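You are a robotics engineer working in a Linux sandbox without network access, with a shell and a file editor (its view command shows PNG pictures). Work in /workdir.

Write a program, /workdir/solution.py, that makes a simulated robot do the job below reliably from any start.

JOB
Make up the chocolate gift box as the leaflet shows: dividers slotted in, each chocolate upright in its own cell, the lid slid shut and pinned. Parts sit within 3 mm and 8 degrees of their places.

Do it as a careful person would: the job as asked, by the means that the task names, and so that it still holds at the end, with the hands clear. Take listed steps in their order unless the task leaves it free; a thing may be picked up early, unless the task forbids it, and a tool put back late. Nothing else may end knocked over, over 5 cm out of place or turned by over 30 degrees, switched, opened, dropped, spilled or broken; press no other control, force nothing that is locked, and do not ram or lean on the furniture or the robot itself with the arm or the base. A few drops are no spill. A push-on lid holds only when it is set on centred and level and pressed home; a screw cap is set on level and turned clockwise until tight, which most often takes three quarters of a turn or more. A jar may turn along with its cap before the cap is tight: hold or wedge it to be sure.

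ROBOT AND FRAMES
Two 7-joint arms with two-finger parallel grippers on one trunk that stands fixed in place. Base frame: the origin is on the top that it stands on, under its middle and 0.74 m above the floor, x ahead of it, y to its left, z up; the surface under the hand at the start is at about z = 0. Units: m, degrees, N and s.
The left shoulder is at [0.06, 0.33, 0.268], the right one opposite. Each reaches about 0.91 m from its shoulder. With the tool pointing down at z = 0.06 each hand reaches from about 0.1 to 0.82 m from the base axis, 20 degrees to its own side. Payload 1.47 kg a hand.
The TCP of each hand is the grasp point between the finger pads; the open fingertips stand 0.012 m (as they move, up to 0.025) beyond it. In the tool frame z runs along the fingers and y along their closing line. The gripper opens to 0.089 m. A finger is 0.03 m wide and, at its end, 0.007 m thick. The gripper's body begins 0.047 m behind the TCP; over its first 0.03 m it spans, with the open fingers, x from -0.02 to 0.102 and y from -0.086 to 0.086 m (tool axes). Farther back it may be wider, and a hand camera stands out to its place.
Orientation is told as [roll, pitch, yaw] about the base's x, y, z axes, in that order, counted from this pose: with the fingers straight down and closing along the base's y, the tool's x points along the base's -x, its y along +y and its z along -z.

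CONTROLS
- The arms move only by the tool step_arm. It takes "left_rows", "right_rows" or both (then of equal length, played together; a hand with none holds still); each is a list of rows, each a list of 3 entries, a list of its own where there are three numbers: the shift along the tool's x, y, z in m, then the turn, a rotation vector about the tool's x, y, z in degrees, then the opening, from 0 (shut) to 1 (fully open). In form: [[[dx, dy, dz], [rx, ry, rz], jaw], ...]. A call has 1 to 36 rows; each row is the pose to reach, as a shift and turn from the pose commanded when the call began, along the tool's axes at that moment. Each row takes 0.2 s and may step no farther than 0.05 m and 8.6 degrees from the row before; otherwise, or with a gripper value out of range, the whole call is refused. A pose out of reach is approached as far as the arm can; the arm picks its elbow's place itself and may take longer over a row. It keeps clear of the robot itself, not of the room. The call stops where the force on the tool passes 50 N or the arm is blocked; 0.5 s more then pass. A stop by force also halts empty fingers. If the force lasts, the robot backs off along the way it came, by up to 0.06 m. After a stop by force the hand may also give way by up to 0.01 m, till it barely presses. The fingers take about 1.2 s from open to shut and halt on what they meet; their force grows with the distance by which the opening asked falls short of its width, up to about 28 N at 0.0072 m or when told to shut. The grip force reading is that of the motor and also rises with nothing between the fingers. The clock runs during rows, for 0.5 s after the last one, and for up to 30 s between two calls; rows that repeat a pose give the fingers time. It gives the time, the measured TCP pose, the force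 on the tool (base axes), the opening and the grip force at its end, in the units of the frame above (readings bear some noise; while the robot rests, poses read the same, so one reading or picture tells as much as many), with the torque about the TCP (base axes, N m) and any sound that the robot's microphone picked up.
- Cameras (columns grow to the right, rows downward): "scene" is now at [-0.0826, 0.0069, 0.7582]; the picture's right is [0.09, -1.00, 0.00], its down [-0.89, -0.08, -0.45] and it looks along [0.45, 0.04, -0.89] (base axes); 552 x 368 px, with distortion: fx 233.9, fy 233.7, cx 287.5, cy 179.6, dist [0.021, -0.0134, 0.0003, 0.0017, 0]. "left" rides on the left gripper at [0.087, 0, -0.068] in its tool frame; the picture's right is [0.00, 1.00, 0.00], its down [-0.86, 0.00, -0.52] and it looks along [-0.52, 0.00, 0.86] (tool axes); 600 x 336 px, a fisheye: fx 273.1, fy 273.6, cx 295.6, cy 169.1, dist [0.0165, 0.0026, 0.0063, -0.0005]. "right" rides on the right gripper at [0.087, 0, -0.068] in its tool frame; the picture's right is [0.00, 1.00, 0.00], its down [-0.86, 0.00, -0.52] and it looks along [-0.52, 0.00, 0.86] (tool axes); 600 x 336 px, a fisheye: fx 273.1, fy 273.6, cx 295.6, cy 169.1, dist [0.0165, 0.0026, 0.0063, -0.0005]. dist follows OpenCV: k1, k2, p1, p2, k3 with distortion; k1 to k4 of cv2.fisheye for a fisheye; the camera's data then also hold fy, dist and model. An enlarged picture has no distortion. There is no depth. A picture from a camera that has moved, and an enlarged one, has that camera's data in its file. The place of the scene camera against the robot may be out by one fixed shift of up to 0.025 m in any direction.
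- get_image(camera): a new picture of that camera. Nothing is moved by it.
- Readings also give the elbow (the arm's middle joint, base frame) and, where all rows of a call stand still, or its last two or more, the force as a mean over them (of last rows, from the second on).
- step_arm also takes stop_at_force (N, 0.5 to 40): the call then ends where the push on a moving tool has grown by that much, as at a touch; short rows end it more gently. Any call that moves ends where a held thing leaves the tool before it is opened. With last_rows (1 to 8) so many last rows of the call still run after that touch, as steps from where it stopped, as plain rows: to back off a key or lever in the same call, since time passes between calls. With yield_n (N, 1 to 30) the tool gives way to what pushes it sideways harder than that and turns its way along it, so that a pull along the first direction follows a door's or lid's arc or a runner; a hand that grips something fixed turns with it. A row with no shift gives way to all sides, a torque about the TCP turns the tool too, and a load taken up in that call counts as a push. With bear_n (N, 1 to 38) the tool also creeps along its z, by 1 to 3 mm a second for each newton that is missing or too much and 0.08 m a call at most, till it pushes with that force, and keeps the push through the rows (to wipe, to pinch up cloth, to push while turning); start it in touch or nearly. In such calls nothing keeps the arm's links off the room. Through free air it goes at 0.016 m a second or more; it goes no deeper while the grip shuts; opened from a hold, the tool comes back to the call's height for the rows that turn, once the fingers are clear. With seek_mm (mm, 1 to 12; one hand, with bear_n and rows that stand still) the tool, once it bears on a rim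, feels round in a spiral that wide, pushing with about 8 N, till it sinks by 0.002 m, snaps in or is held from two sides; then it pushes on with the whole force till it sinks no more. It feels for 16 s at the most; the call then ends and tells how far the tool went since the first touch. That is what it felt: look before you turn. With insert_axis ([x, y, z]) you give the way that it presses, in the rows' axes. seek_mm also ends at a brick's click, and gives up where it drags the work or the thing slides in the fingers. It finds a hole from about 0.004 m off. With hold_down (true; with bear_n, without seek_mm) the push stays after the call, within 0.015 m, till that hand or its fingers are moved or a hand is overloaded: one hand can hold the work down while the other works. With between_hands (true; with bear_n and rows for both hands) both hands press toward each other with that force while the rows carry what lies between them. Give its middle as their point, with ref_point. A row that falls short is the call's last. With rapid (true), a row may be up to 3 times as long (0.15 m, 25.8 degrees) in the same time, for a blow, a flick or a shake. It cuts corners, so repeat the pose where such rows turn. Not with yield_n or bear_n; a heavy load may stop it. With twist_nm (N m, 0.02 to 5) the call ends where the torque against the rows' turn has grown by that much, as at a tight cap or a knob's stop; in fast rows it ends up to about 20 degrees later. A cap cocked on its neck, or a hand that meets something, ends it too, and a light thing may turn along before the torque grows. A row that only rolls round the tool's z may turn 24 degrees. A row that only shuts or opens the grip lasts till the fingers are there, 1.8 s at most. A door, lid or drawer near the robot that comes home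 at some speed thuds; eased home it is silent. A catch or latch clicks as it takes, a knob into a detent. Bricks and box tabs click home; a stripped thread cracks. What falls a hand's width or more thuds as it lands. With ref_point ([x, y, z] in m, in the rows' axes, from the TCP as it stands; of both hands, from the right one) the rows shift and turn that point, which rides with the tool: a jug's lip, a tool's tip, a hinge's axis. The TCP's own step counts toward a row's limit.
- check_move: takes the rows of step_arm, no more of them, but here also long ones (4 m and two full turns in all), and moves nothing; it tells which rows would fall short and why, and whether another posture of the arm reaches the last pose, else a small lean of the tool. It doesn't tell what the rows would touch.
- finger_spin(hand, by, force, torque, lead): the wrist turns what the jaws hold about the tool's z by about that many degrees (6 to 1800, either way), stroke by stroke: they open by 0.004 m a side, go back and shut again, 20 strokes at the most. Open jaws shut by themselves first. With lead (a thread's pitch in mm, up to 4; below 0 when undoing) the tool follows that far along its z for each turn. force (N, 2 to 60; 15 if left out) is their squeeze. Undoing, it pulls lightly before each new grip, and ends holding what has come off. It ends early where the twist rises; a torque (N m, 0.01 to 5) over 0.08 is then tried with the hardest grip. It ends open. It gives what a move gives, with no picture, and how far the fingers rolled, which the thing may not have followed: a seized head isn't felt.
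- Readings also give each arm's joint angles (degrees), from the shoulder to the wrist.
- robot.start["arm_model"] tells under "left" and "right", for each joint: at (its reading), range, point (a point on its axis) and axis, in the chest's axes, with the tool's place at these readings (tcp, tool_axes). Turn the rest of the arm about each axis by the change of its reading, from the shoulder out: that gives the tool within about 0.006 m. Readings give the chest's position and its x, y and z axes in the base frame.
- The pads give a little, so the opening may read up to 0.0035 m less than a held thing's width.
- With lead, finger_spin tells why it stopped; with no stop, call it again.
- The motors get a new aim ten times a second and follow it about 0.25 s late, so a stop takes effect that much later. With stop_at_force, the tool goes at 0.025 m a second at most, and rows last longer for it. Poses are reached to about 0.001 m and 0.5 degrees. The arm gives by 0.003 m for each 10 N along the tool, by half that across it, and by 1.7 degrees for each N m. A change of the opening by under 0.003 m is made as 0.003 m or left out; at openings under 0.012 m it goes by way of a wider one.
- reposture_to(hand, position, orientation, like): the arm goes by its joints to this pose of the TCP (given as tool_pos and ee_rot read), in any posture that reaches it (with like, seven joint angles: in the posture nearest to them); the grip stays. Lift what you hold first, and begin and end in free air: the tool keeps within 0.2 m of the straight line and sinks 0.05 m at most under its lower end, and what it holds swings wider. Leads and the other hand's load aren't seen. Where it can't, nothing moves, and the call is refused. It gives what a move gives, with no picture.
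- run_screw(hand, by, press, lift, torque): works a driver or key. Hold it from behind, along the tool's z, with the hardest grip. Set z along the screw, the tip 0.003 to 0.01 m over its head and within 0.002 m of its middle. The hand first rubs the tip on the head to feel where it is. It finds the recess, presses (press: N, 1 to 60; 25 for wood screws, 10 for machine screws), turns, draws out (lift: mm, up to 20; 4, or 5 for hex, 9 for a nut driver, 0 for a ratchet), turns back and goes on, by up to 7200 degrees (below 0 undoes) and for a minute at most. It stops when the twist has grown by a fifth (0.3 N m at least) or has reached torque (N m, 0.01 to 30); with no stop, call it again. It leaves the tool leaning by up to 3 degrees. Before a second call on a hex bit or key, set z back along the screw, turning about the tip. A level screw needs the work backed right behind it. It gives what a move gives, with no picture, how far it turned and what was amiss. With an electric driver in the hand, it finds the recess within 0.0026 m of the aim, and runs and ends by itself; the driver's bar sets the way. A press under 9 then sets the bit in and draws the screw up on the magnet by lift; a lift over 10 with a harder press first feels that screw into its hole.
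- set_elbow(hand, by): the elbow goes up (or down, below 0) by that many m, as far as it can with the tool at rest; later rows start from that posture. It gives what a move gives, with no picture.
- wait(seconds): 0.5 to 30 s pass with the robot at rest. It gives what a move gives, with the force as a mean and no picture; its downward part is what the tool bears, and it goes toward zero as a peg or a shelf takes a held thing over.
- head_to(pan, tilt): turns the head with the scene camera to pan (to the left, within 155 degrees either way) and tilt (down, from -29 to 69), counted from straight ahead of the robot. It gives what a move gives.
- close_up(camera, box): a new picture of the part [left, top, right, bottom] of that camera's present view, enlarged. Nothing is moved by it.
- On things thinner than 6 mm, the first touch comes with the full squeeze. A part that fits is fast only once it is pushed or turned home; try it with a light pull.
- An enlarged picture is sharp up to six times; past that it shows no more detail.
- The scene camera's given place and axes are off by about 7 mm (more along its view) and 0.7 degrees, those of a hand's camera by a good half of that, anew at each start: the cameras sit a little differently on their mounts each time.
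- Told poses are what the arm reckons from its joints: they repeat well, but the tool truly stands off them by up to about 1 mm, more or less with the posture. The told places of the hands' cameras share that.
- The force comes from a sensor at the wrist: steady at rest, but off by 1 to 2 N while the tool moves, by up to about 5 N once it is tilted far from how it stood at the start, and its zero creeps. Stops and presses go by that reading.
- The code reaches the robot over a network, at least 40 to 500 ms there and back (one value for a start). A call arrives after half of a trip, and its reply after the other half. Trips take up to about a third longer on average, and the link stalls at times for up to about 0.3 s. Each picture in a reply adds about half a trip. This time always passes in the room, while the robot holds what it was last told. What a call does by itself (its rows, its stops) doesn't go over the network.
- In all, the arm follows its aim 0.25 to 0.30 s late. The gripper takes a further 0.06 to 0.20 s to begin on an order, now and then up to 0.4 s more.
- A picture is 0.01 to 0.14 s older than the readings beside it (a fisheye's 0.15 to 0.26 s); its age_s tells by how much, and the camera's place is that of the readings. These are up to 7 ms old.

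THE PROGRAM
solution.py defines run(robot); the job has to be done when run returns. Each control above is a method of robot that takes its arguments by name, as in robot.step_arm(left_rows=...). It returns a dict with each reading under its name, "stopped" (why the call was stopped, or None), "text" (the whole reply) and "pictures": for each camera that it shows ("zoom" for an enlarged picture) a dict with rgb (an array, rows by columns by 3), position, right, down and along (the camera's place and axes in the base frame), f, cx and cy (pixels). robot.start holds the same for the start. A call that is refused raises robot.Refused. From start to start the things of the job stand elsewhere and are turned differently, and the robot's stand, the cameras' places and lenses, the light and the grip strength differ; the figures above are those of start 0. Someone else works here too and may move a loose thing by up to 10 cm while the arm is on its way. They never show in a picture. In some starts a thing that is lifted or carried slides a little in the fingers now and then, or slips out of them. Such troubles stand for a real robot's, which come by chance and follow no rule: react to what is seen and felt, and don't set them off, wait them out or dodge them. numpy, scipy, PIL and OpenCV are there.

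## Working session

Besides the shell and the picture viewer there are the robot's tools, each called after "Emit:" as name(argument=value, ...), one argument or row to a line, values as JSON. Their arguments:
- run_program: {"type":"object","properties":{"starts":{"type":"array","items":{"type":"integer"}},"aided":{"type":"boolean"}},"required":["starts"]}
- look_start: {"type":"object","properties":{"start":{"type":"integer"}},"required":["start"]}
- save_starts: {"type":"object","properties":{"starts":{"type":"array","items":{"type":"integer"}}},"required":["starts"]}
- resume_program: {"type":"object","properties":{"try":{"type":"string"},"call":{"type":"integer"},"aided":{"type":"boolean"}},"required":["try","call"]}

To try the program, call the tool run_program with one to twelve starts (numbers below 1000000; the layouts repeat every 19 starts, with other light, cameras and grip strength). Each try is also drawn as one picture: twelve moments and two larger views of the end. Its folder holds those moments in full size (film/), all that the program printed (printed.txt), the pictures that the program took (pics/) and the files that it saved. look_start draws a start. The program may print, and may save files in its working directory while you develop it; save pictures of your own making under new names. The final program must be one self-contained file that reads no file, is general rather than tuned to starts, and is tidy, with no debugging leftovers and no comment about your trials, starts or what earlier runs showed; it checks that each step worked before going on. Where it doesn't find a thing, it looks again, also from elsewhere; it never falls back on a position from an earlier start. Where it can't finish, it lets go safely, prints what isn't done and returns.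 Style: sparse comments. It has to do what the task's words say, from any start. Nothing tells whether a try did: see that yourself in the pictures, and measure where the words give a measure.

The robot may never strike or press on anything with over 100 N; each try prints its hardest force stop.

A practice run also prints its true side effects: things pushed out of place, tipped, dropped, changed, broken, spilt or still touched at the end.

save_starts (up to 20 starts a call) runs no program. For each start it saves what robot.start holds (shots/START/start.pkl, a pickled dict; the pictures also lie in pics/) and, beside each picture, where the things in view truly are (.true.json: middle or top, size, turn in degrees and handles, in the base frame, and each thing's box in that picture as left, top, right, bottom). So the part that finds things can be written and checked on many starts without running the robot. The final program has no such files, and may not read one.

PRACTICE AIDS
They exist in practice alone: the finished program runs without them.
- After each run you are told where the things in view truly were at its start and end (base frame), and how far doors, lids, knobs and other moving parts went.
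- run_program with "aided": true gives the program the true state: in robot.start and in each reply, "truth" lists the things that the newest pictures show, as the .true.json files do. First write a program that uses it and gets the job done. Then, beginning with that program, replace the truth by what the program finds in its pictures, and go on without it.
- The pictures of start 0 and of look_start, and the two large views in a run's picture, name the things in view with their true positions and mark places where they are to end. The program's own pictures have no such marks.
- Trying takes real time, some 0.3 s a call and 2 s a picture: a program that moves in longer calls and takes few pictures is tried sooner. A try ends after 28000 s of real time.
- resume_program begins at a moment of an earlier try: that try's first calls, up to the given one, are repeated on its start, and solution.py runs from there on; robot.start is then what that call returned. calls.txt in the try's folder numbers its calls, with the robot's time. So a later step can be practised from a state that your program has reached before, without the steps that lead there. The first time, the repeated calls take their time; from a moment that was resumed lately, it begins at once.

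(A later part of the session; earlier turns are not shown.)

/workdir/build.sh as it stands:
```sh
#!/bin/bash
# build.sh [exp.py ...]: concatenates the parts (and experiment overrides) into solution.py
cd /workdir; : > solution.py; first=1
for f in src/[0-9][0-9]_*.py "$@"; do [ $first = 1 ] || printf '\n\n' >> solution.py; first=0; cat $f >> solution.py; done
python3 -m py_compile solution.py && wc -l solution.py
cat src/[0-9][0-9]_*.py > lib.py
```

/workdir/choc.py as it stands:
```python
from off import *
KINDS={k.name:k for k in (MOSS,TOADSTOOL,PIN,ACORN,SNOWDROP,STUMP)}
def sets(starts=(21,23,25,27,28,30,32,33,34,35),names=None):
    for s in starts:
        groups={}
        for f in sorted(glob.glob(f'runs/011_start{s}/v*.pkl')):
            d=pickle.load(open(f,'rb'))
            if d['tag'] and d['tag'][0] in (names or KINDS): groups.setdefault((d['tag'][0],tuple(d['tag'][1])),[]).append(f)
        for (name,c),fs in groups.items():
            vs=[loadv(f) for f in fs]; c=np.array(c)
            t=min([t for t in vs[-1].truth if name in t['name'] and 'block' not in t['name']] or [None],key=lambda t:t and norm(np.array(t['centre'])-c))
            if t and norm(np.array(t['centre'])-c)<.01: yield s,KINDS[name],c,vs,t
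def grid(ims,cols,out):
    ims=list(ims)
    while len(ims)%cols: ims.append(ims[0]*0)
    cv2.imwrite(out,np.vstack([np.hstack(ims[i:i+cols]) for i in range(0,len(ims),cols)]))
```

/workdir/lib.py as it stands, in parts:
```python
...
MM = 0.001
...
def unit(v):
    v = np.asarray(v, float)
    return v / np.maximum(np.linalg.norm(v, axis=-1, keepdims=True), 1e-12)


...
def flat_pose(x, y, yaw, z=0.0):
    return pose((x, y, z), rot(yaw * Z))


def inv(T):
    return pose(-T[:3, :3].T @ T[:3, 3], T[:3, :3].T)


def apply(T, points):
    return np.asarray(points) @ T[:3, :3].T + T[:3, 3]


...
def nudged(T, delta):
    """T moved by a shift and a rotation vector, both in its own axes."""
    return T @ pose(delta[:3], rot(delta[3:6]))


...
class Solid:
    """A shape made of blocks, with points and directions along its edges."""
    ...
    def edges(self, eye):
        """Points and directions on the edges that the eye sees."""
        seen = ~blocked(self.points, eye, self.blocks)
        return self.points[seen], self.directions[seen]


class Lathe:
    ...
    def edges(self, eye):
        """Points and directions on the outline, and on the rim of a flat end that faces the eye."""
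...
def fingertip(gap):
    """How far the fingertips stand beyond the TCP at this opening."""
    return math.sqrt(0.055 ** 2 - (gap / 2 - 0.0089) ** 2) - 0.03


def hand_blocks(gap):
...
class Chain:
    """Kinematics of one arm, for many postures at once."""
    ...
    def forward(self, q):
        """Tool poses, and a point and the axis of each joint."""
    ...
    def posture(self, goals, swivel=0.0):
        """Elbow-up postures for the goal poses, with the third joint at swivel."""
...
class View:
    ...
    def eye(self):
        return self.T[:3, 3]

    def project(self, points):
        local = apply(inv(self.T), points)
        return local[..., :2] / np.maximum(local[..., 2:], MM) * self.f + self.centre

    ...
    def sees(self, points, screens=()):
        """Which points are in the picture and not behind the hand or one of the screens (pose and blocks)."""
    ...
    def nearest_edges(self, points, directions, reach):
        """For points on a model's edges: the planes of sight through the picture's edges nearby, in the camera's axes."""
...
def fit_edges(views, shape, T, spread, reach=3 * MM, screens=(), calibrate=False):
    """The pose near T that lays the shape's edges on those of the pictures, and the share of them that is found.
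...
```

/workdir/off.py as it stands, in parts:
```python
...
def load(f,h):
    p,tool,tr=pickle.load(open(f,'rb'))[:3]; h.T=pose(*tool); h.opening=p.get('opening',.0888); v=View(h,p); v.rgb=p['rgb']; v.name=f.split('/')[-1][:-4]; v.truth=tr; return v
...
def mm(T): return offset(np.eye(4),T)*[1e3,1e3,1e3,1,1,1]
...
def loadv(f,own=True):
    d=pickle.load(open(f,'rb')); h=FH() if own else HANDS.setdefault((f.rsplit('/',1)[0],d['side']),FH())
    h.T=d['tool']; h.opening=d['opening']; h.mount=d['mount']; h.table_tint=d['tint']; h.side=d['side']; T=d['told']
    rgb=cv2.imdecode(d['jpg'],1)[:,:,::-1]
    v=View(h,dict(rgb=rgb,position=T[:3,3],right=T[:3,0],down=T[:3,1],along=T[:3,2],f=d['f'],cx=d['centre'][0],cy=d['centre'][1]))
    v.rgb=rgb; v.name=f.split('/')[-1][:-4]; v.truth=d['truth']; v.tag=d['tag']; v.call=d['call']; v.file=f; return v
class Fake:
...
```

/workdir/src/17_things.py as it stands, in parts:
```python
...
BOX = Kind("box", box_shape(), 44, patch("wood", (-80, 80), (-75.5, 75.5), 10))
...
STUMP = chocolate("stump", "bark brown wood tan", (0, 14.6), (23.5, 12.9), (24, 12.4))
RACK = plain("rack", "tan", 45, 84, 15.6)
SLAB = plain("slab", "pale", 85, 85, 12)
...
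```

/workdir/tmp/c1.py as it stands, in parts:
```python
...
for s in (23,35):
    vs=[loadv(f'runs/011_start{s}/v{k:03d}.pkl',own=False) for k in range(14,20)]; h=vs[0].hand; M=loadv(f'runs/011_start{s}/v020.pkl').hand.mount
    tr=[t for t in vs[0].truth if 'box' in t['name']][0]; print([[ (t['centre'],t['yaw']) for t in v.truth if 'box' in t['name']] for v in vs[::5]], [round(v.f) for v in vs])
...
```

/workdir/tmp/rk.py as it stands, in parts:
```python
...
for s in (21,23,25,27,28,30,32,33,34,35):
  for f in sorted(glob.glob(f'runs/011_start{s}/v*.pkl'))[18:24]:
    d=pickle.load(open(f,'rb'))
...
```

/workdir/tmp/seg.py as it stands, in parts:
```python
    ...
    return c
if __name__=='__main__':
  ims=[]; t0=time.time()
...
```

View /workdir/tmp/m1.png

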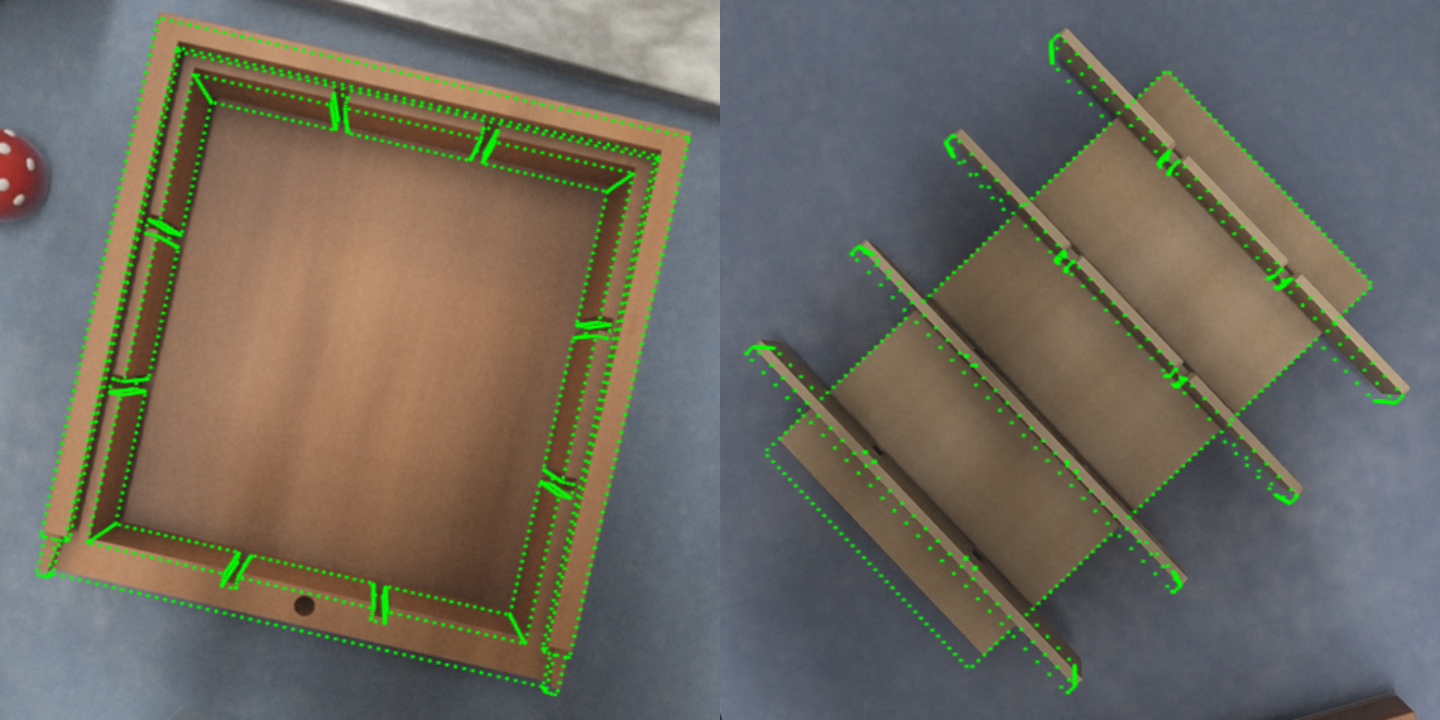

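```bash
cd /workdir && sed -i 's/45, 84, 15.6/45, 81, 15.6/' src/17_things.py && ./build.sh >/dev/null; python3 tmp/rk.py | grep -v lid
cat > tmp/c2.py <<'E'
import sys; sys.path.insert(0,'/workdir')
from choc import *
for s,ks in ((23,range(14,20)),(35,range(14,20)),(21,range(14,20)),(21,range(8,14)),(23,range(8,14)),(33,range(8,14))):
    vs=[loadv(f'runs/011_start{s}/v{k:03d}.pkl',own=False) for k in ks]; h=vs[0].hand
    h.mount=[v for v in (loadv(f) for f in sorted(glob.glob(f'runs/011_start{s}/v*.pkl'))[20::4]) if v.hand.side==h.side][0].hand.mount
    ch=Chain(Fake(s%19).start,h.side); Q=ch.posture([v.tool for v in vs])[0]; T0=ch.forward(Q)[0]; told=[v.told for v in vs]
    tr=[t for t in vs[0].truth if 'box' in t['name']][0]; T=flat_pose(*tr['centre'][:2],tr['yaw']); M=[]
    for v in vs:
        A,sh=fit_edges([v],BOX.shape,T,(.003,)*3+(1,)*3); A,sh=fit_edges([v],BOX.shape,A,(.003,)*3+(1,)*3); P,D=BOX.shape.edges(apply(inv(A),v.eye)); k=v.sees(apply(A,P)); P=P[k];D=D[k]
        n,f=v.nearest_edges(apply(A,P),D@A[:3,:3].T,.5*MM); M.append((P[f],n[f],(apply(inv(v.T)@A,P[f])*n[f]).sum(1)))
    for sj in (1e-6,.3):
        def g(x):
            B=nudged(T,x[:6]*[MM,MM,MM,1,1,1]); m=nudged(np.eye(4),x[6:12]*[MM,MM,MM,1,1,1]); T1=ch.forward(Q+x[12:]*sj)[0]
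            return np.r_[np.concatenate([(apply(inv(b@inv(a)@c@m)@B,P)*n).sum(1)-r0 for a,b,c,(P,n,r0) in zip(T0,T1,told,M)])/(.3*MM),x[:12]/[9,9,.7,.2,.2,3,5,5,5,.5,.5,.5],x[12:]]
        r=least_squares(g,np.zeros(19)); print(s,h.side,'rms %.3f'%(np.std(r.fun[:-19])*.3),'box',r.x[:6],'mount',r.x[6:12],r.x[12:]*sj)
E
python3 tmp/c2.py
```

```text
21 0.95 Ss 0.97/0.56 [ 0.  -0.1 -0. ] Ss 0.84/0.54 [ 0.1 -0.1 -0.1] Sl 0.80/0.80 [ 0.4 -0.  -0. ] Ll 0.89/0.81 [-0.1  0.1  0. ]
23 0.93 Ss 0.94/0.57 [ 0.   0.1 -0.1] Ss 0.76/0.57 [ 0.   0.2 -0.1] Ll 0.77/0.72 [-0.   0.2 -0.1] Ll 0.84/0.70 [-0.1  0.2 -0. ]
25 0.94 Ss 0.96/0.52 [-0.  -0.  -0.1] Ss 0.86/0.61 [ 0.  0. -0.] Ll 0.78/0.72 [-0.1  0.1  0.1] Ll 0.85/0.60 [-0.2  0.1 -0. ]
27 0.94 Ss 0.89/0.46 [ 0.1 -0.1 -0.1] Ss 0.71/0.54 [0.5 0.  0. ] Ll 0.67/0.61 [ 0.2 -0.1 -0. ] Ll 0.73/0.72 [-0.1  0.   0.1]
28 0.93 Ss 0.96/0.49 [-0.  -0.1 -0.1] Ss 0.81/0.55 [ 0.  -0.1 -0.1] Ll 0.82/0.68 [ 0.  -0.1 -0. ] Ll 0.87/0.69 [-0.1  0.1  0.1]
30 0.92 Ss 0.89/0.50 [ 0.  -0.  -0.1] Ss 0.74/0.54 [ 0.  -0.1 -0.1] Ll 0.67/0.62 [ 0.2 -0.1  0. ] Ll 0.78/0.64 [-0.2 -0.   0.1]
32 0.94 Ss 0.97/0.54 [-0.  -0.1 -0. ] Ss 0.84/0.59 [ 0.  -0.1 -0.1] Ll 0.79/0.78 [-0.1  0.  -0. ] Ll 0.86/0.67 [-0.1  0.1 -0. ]
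33 0.94 Ss 0.94/0.47 [ 0. -0. -0.] Ss 0.81/0.48 [ 0.1 -0.1 -0.1] Ll 0.64/0.62 [-0.  -0.1  0. ] Ll 0.84/0.63 [-0.1  0.   0.1]
34 0.93 Ss 0.94/0.52 [ 0.  -0.1 -0. ] Ss 0.81/0.57 [ 0.  -0.1 -0.1] Sl 0.79/0.77 [ 0.4 -0.   0. ] Ll 0.89/0.68 [-0.1  0.   0. ]
35 0.93 Ss 0.92/0.51 [-0.1  0.1 -0.1] Ss 0.72/0.52 [ 0.1  0.1 -0.1] Ll 0.69/0.67 [0.  0.2 0. ] Ll 0.79/0.61 [-0.2  0.1  0. ]
23 right rms 0.489 box [ 0.22  0.42 -1.26 -0.04  0.28 -0.78] mount [ 1.73 -0.21 -0.27 -0.08 -0.66  0.84] [-0. -0. -0.  0. -0. -0. -0.]
23 right rms 0.108 box [ 1.64  1.13 -0.59  0.09 -0.08  0.52] mount [-0.99  0.46 -1.07 -0.06 -0.02 -0.12] [ 0.    0.17  0.08 -0.08 -0.25  0.11 -0.1 ]
35 right rms 0.281 box [-1.26 -1.07  0.52 -0.2   0.12 -0.73] mount [-1.43  0.47 -8.25  0.13 -0.15  0.5 ] [-0. -0.  0.  0. -0. -0. -0.]
35 right rms 0.095 box [-1.64 -0.41 -0.3   0.05  0.09  0.07] mount [-3.06  0.14 -7.56  0.11  0.24 -0.13] [-0.01 -0.07  0.16  0.13 -0.21 -0.23  0.13]
21 right rms 0.088 box [-0.58  0.06 -0.63 -0.01  0.09 -0.17] mount [2.15 2.59 5.08 0.23 0.45 0.13] [ 0. -0. -0. -0.  0. -0. -0.]
21 right rms 0.065 box [-1.16  0.17 -0.05  0.    0.17 -0.46] mount [2.62 2.58 5.21 0.24 0.35 0.29] [ 0.   -0.04  0.01 -0.09  0.05  0.06  0.1 ]
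21 left rms 0.060 box [-0.18 -0.76  0.7  -0.02  0.05  0.03] mount [ 3.2   3.55 -5.86 -0.22  0.17 -0.37] [-0. -0.  0. -0. -0. -0. -0.]
21 left rms 0.047 box [-0.24 -0.29  0.62 -0.    0.07  0.01] mount [ 3.53  3.54 -5.86 -0.22  0.07 -0.24] [-0.    0.06 -0.05 -0.07 -0.    0.02  0.09]
23 left rms 0.121 box [ 0.36  1.22  0.53  0.14 -0.08  0.22] mount [-0.67 -3.28 -0.1  -0.18 -0.24  0.38] [ 0. -0. -0. -0.  0. -0. -0.]
23 left rms 0.081 box [ 1.5   0.78  2.66  0.08 -0.29  0.79] mount [-1.93 -3.09 -0.2  -0.15  0.05 -0.1 ] [ 0.01 -0.23  0.01 -0.05  0.11  0.08  0.  ]
33 left rms 0.139 box [ 0.69  1.34  1.1   0.11 -0.1  -0.24] mount [ 2.69 -2.41 -2.31 -0.09 -0.18  0.45] [-0. -0. -0. -0.  0.  0. -0.]
33 left rms 0.052 box [ 1.4   1.12  2.49  0.08 -0.2   0.33] mount [ 1.41 -2.26 -2.56 -0.08  0.11 -0.02] [ 0.   -0.07  0.   -0.13  0.12  0.17  0.01]
```

```bash
cd /workdir && cat > tmp/f1.py <<'E'
import sys; sys.path.insert(0,'/workdir')
from choc import *
ims=[]
for s,k in ((21,0),(21,2),(34,2)):
    v=loadv(f'runs/011_start{s}/v{k:03d}.pkl'); h=v.hand
    h.mount=[w for w in (loadv(f) for f in sorted(glob.glob(f'runs/011_start{s}/v*.pkl'))[20::4]) if w.hand.side==h.side][0].hand.mount
    sh=Solid(hand_blocks(v.opening)[[4,8]],1.5*MM); im=cv2.resize(np.uint8(255*(v.rgb[:,:,::-1]/255)**.6),None,fx=3,fy=3,interpolation=cv2.INTER_CUBIC)
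    for p in v.project(apply(v.tool,sh.edges(apply(inv(v.tool),v.eye))[0])): cv2.circle(im,tuple(np.int32(p*3+1)),1,(0,255,0),-1)
    ims.append(np.hstack([im[1100:,:500],im[1100:,-500:]])[:,:1000 if k==0 else 500])
cv2.imwrite('tmp/m1.png',np.hstack([ims[0],ims[2]]))
E
python3 tmp/f1.py; ls runs/004_start3 | head -40
```

```text
bar_0.pkl
bar_0.png
bar_1.pkl
bar_1.png
bar_2.pkl
bar_2.png
box_0.pkl
box_0.png
box_0_0.pkl
box_0_0.png
box_0_1.pkl
box_0_1.png
box_0_2.pkl
box_0_2.png
box_0_3.pkl
box_0_3.png
box_1.pkl
box_1.png
box_2.pkl
box_2.png
box_2_0.pkl
box_2_0.png
box_2_1.pkl
box_2_1.png
box_2_2.pkl
box_2_2.png
box_2_3.pkl
box_2_3.png
box_3.pkl
box_3.png
box_4.pkl
box_4.png
box_4_0.pkl
box_4_0.png
box_4_1.pkl
box_4_1.png
box_4_2.pkl
box_4_2.png
box_4_3.pkl
box_4_3.png
```

View /workdir/tmp/m1.png

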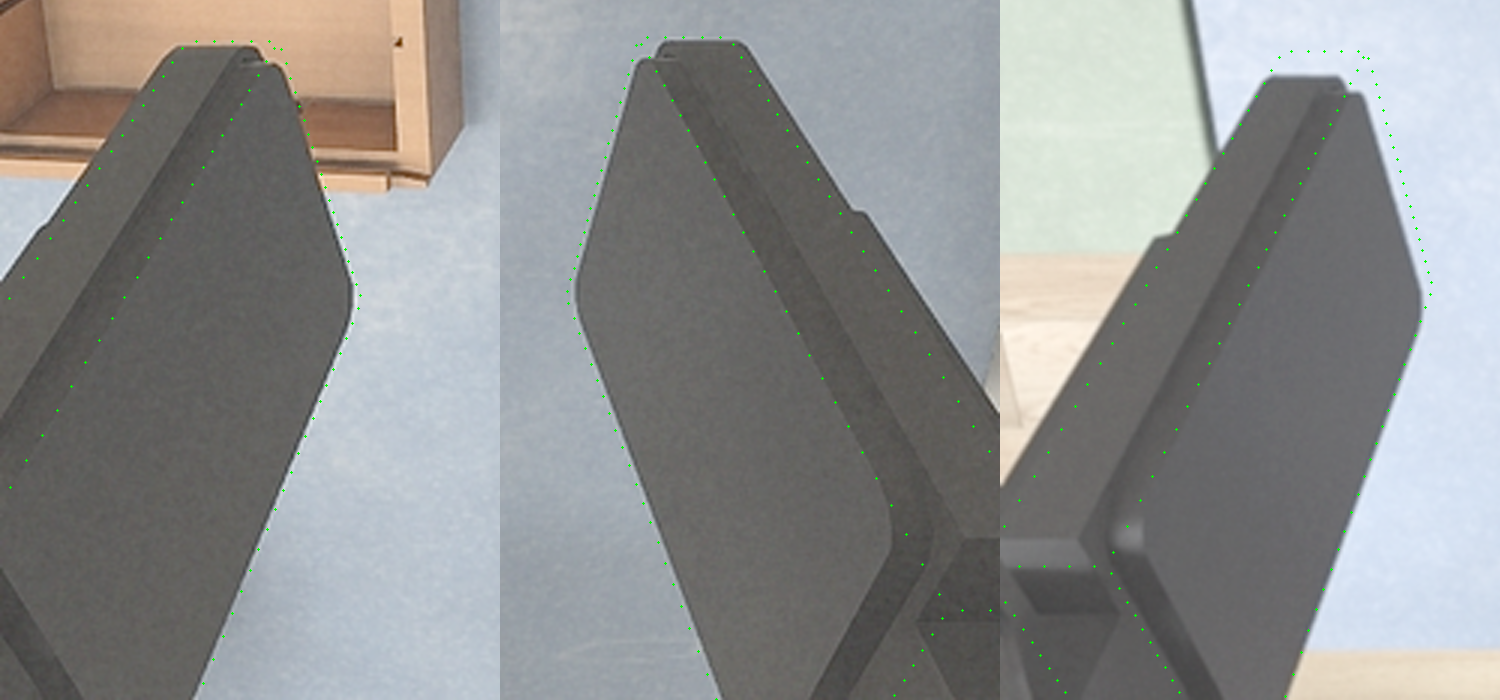

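```bash
cd /workdir && cat > tmp/c3.py <<'E'
import sys; sys.path.insert(0,'/workdir')
from choc import *
import os
def lines(gap,p):
    t,g=fingertip(gap)/MM,gap/2/MM
    L=[((-15,g+p[0],t-26),(-15,g+p[1],t-4)),((-11,g+p[2],t),(11,g+p[3],t)),((15,g+3,t+p[4]),(15,g+6.5,t+p[4])),((15,g+7+p[5],t-2),(15,g+7+p[6],t-8))]
    L=np.array(L)*MM; L=np.concatenate([L,L*[1,-1,1]]); u=np.linspace(0,1,12)[:,None]
    return (L[:,:1]+u*(L[:,1:]-L[:,:1])).reshape(-1,3),np.repeat(unit(L[:,1]-L[:,0]),12,0)
class W:
    def __init__(s,*a): s.e=lines(*a)
    def edges(s,eye): return s.e
p0=np.array([.2,.2,.2,.2,-.2,.4,.4])
if not os.path.exists('tmp/calm.pkl'):
  D=[]
  for s in (21,23,25,27,28,30,32,33,34,35):
   for ks,kf in ((range(14,20),0),(range(8,14),2)):
    vs=[loadv(f'runs/011_start{s}/v{k:03d}.pkl',own=False) for k in ks]; h=vs[0].hand; vf=loadv(f'runs/011_start{s}/v{kf:03d}.pkl',own=False)
    h.mount=[v for v in (loadv(f) for f in sorted(glob.glob(f'runs/011_start{s}/v*.pkl'))[20::4]) if v.hand.side==h.side][0].hand.mount; m0=h.mount
    ch=Chain(Fake(s%19).start,h.side); Q=ch.posture([v.tool for v in vs])[0]; told=[v.told for v in vs]
    tr=[t for t in vs[0].truth if 'box' in t['name']][0]; T=flat_pose(*tr['centre'][:2],tr['yaw']); M=[]
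    for v in vs:
        A,sh=fit_edges([v],BOX.shape,T,(.003,)*3+(1,)*3); A,sh=fit_edges([v],BOX.shape,A,(.003,)*3+(1,)*3); P,Dd=BOX.shape.edges(apply(inv(A),v.eye)); k=v.sees(apply(A,P)); P=P[k][::3];Dd=Dd[k][::3]
        n,f=v.nearest_edges(apply(A,P),Dd@A[:3,:3].T,.5*MM); M.append((P[f],n[f],(apply(inv(v.T)@A,P[f])*n[f]).sum(1)))
    vf.sees=lambda P,s=(): np.ones(len(P),bool); w=W(.0888,p0)
    A,sh=fit_edges([vf],w,vf.tool,(.003,)*3+(.3,)*3,2*MM); n,f=vf.nearest_edges(apply(A,w.e[0]),w.e[1]@A[:3,:3].T,.5*MM); print(s,h.side,round(sh,2),vf.opening,end='; ')
    D.append((s,h.side,ch,Q,told,T,M,inv(vf.told)@vf.tool,n,f,m0))
  pickle.dump(D,open('tmp/calm.pkl','wb'))
D=pickle.load(open('tmp/calm.pkl','rb')); U=np.array([MM,MM,MM,1,1,1])
def fing(d,x,p): return ((apply(inv(nudged(np.eye(4),x*U))@d[7],lines(.0888,p)[0])*d[8]).sum(1)*d[9])/MM
def solve(d,p,sj,wf,wb=1):
    s,side,ch,Q,told,T,M=d[:7]; T0=ch.forward(Q)[0]
    def g(x):
        B=nudged(T,x[:6]*U); m=nudged(np.eye(4),x[6:12]*U); T1=ch.forward(Q+x[12:]*sj)[0]
        return np.r_[wb*np.concatenate([(apply(inv(b@inv(a)@c@m)@B,P)*n).sum(1)-r0 for a,b,c,(P,n,r0) in zip(T0,T1,told,M)])/(.3*MM),wf*np.arcsinh(fing(d,x[6:12],p)/.08),x[:12]/[9,9,.7 if sj<.01 else .1,.2 if sj<.01 else .01,.2 if sj<.01 else .01,3,5,5,5,.3,.3,.3],x[12:]]
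    return least_squares(g,np.r_[np.zeros(6),mm(d[10]),np.zeros(7)]).x
if __name__=='__main__':
  p=p0
  for wf in (0,1,1):
    XS=[solve(d,p,.15,wf) for d in D]
    p=least_squares(lambda p:np.concatenate([fing(d,x[6:12],p) for d,x in zip(D,XS)]),p,loss='soft_l1',f_scale=.3).x
    print(p,'finger rms',np.round([np.std(fing(d,x[6:12],p)) for d,x in zip(D,XS)],2))
  XS=np.array(XS); print('mount mean/sd',XS[:,6:12].mean(0),XS[:,6:12].std(0),'joints sd',XS[:,12:].std(0)*.15,'box',XS[:,:6].std(0))
  tcp=np.array([0,.039,.104])
  for name,a in (('box only',(1e-6,0)),('fingers only',(1e-6,1,0)),('both',(1e-6,1)),('both weak',(1e-6,1,.2))):
    Y=np.array([solve(d,p,*a) for d in D]); e=np.array([apply(nudged(np.eye(4),y[6:12]*U),tcp)-apply(nudged(np.eye(4),x[6:12]*U),tcp) for x,y in zip(XS,Y)])/MM; r=(Y-XS)[:,9:12]
    print(name,'tcp rms',np.sqrt((e**2).mean(0)),'max',abs(e).max(0),'rot rms',np.sqrt((r**2).mean(0)),'max',abs(r).max(0))
E
python3 tmp/c3.py
```

```text
21 right 1.0 0.0888; 21 left 1.0 0.0888; 23 right 1.0 0.0888; 23 left 1.0 0.0888; 25 right 1.0 0.0888; 25 left 1.0 0.0888; 27 right 1.0 0.0888; 27 left 1.0 0.0888; 28 right 0.96 0.0888; 28 left 1.0 0.0888; 30 right 1.0 0.089; 30 left 1.0 0.089; 32 right 1.0 0.0888; 32 left 1.0 0.0888; 33 right 1.0 0.0887; 33 left 0.99 0.0887; 34 right 1.0 0.0887; 34 left 1.0 0.0887; 35 right 1.0 0.0887; 35 left 1.0 0.0887; [ 0.43  0.44  0.91  0.87 -1.21  0.82  0.88] finger rms [0.41 0.29 0.15 0.22 0.35 0.41 0.17 0.35 0.63 0.34 0.38 0.31 0.5  0.48 0.31 0.38 0.11 0.72 0.38 0.48]
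[ 0.43  0.44  0.9   0.86 -1.21  0.82  0.87] finger rms [0.14 0.05 0.03 0.09 0.1  0.08 0.03 0.1  0.28 0.05 0.08 0.06 0.42 0.28 0.1  0.12 0.05 0.41 0.21 0.33]
[ 0.43  0.44  0.9   0.86 -1.21  0.82  0.87] finger rms [0.14 0.05 0.03 0.09 0.1  0.08 0.03 0.1  0.28 0.05 0.08 0.06 0.42 0.28 0.1  0.12 0.05 0.41 0.21 0.33]
mount mean/sd [-0.05 -0.11 -0.65  0.01  0.07  0.05] [1.89 3.09 4.04 0.23 0.21 0.25] joints sd [0.   0.09 0.07 0.07 0.09 0.09 0.24] box [0.9  0.48 0.19 0.02 0.02 0.26]
box only tcp rms [0.38 0.39 0.46] max [0.88 0.72 0.98] rot rms [0.08 0.22 0.36] max [0.14 0.5  0.94]
fingers only tcp rms [0.17 0.13 0.42] max [0.45 0.4  0.96] rot rms [0.39 0.13 0.17] max [0.78 0.31 0.63]
both tcp rms [0.24 0.18 0.27] max [0.58 0.51 0.7 ] rot rms [0.05 0.2  0.32] max [0.12 0.51 0.84]
both weak tcp rms [0.21 0.14 0.38] max [0.54 0.42 0.84] rot rms [0.06 0.15 0.18] max [0.13 0.51 0.67]
```

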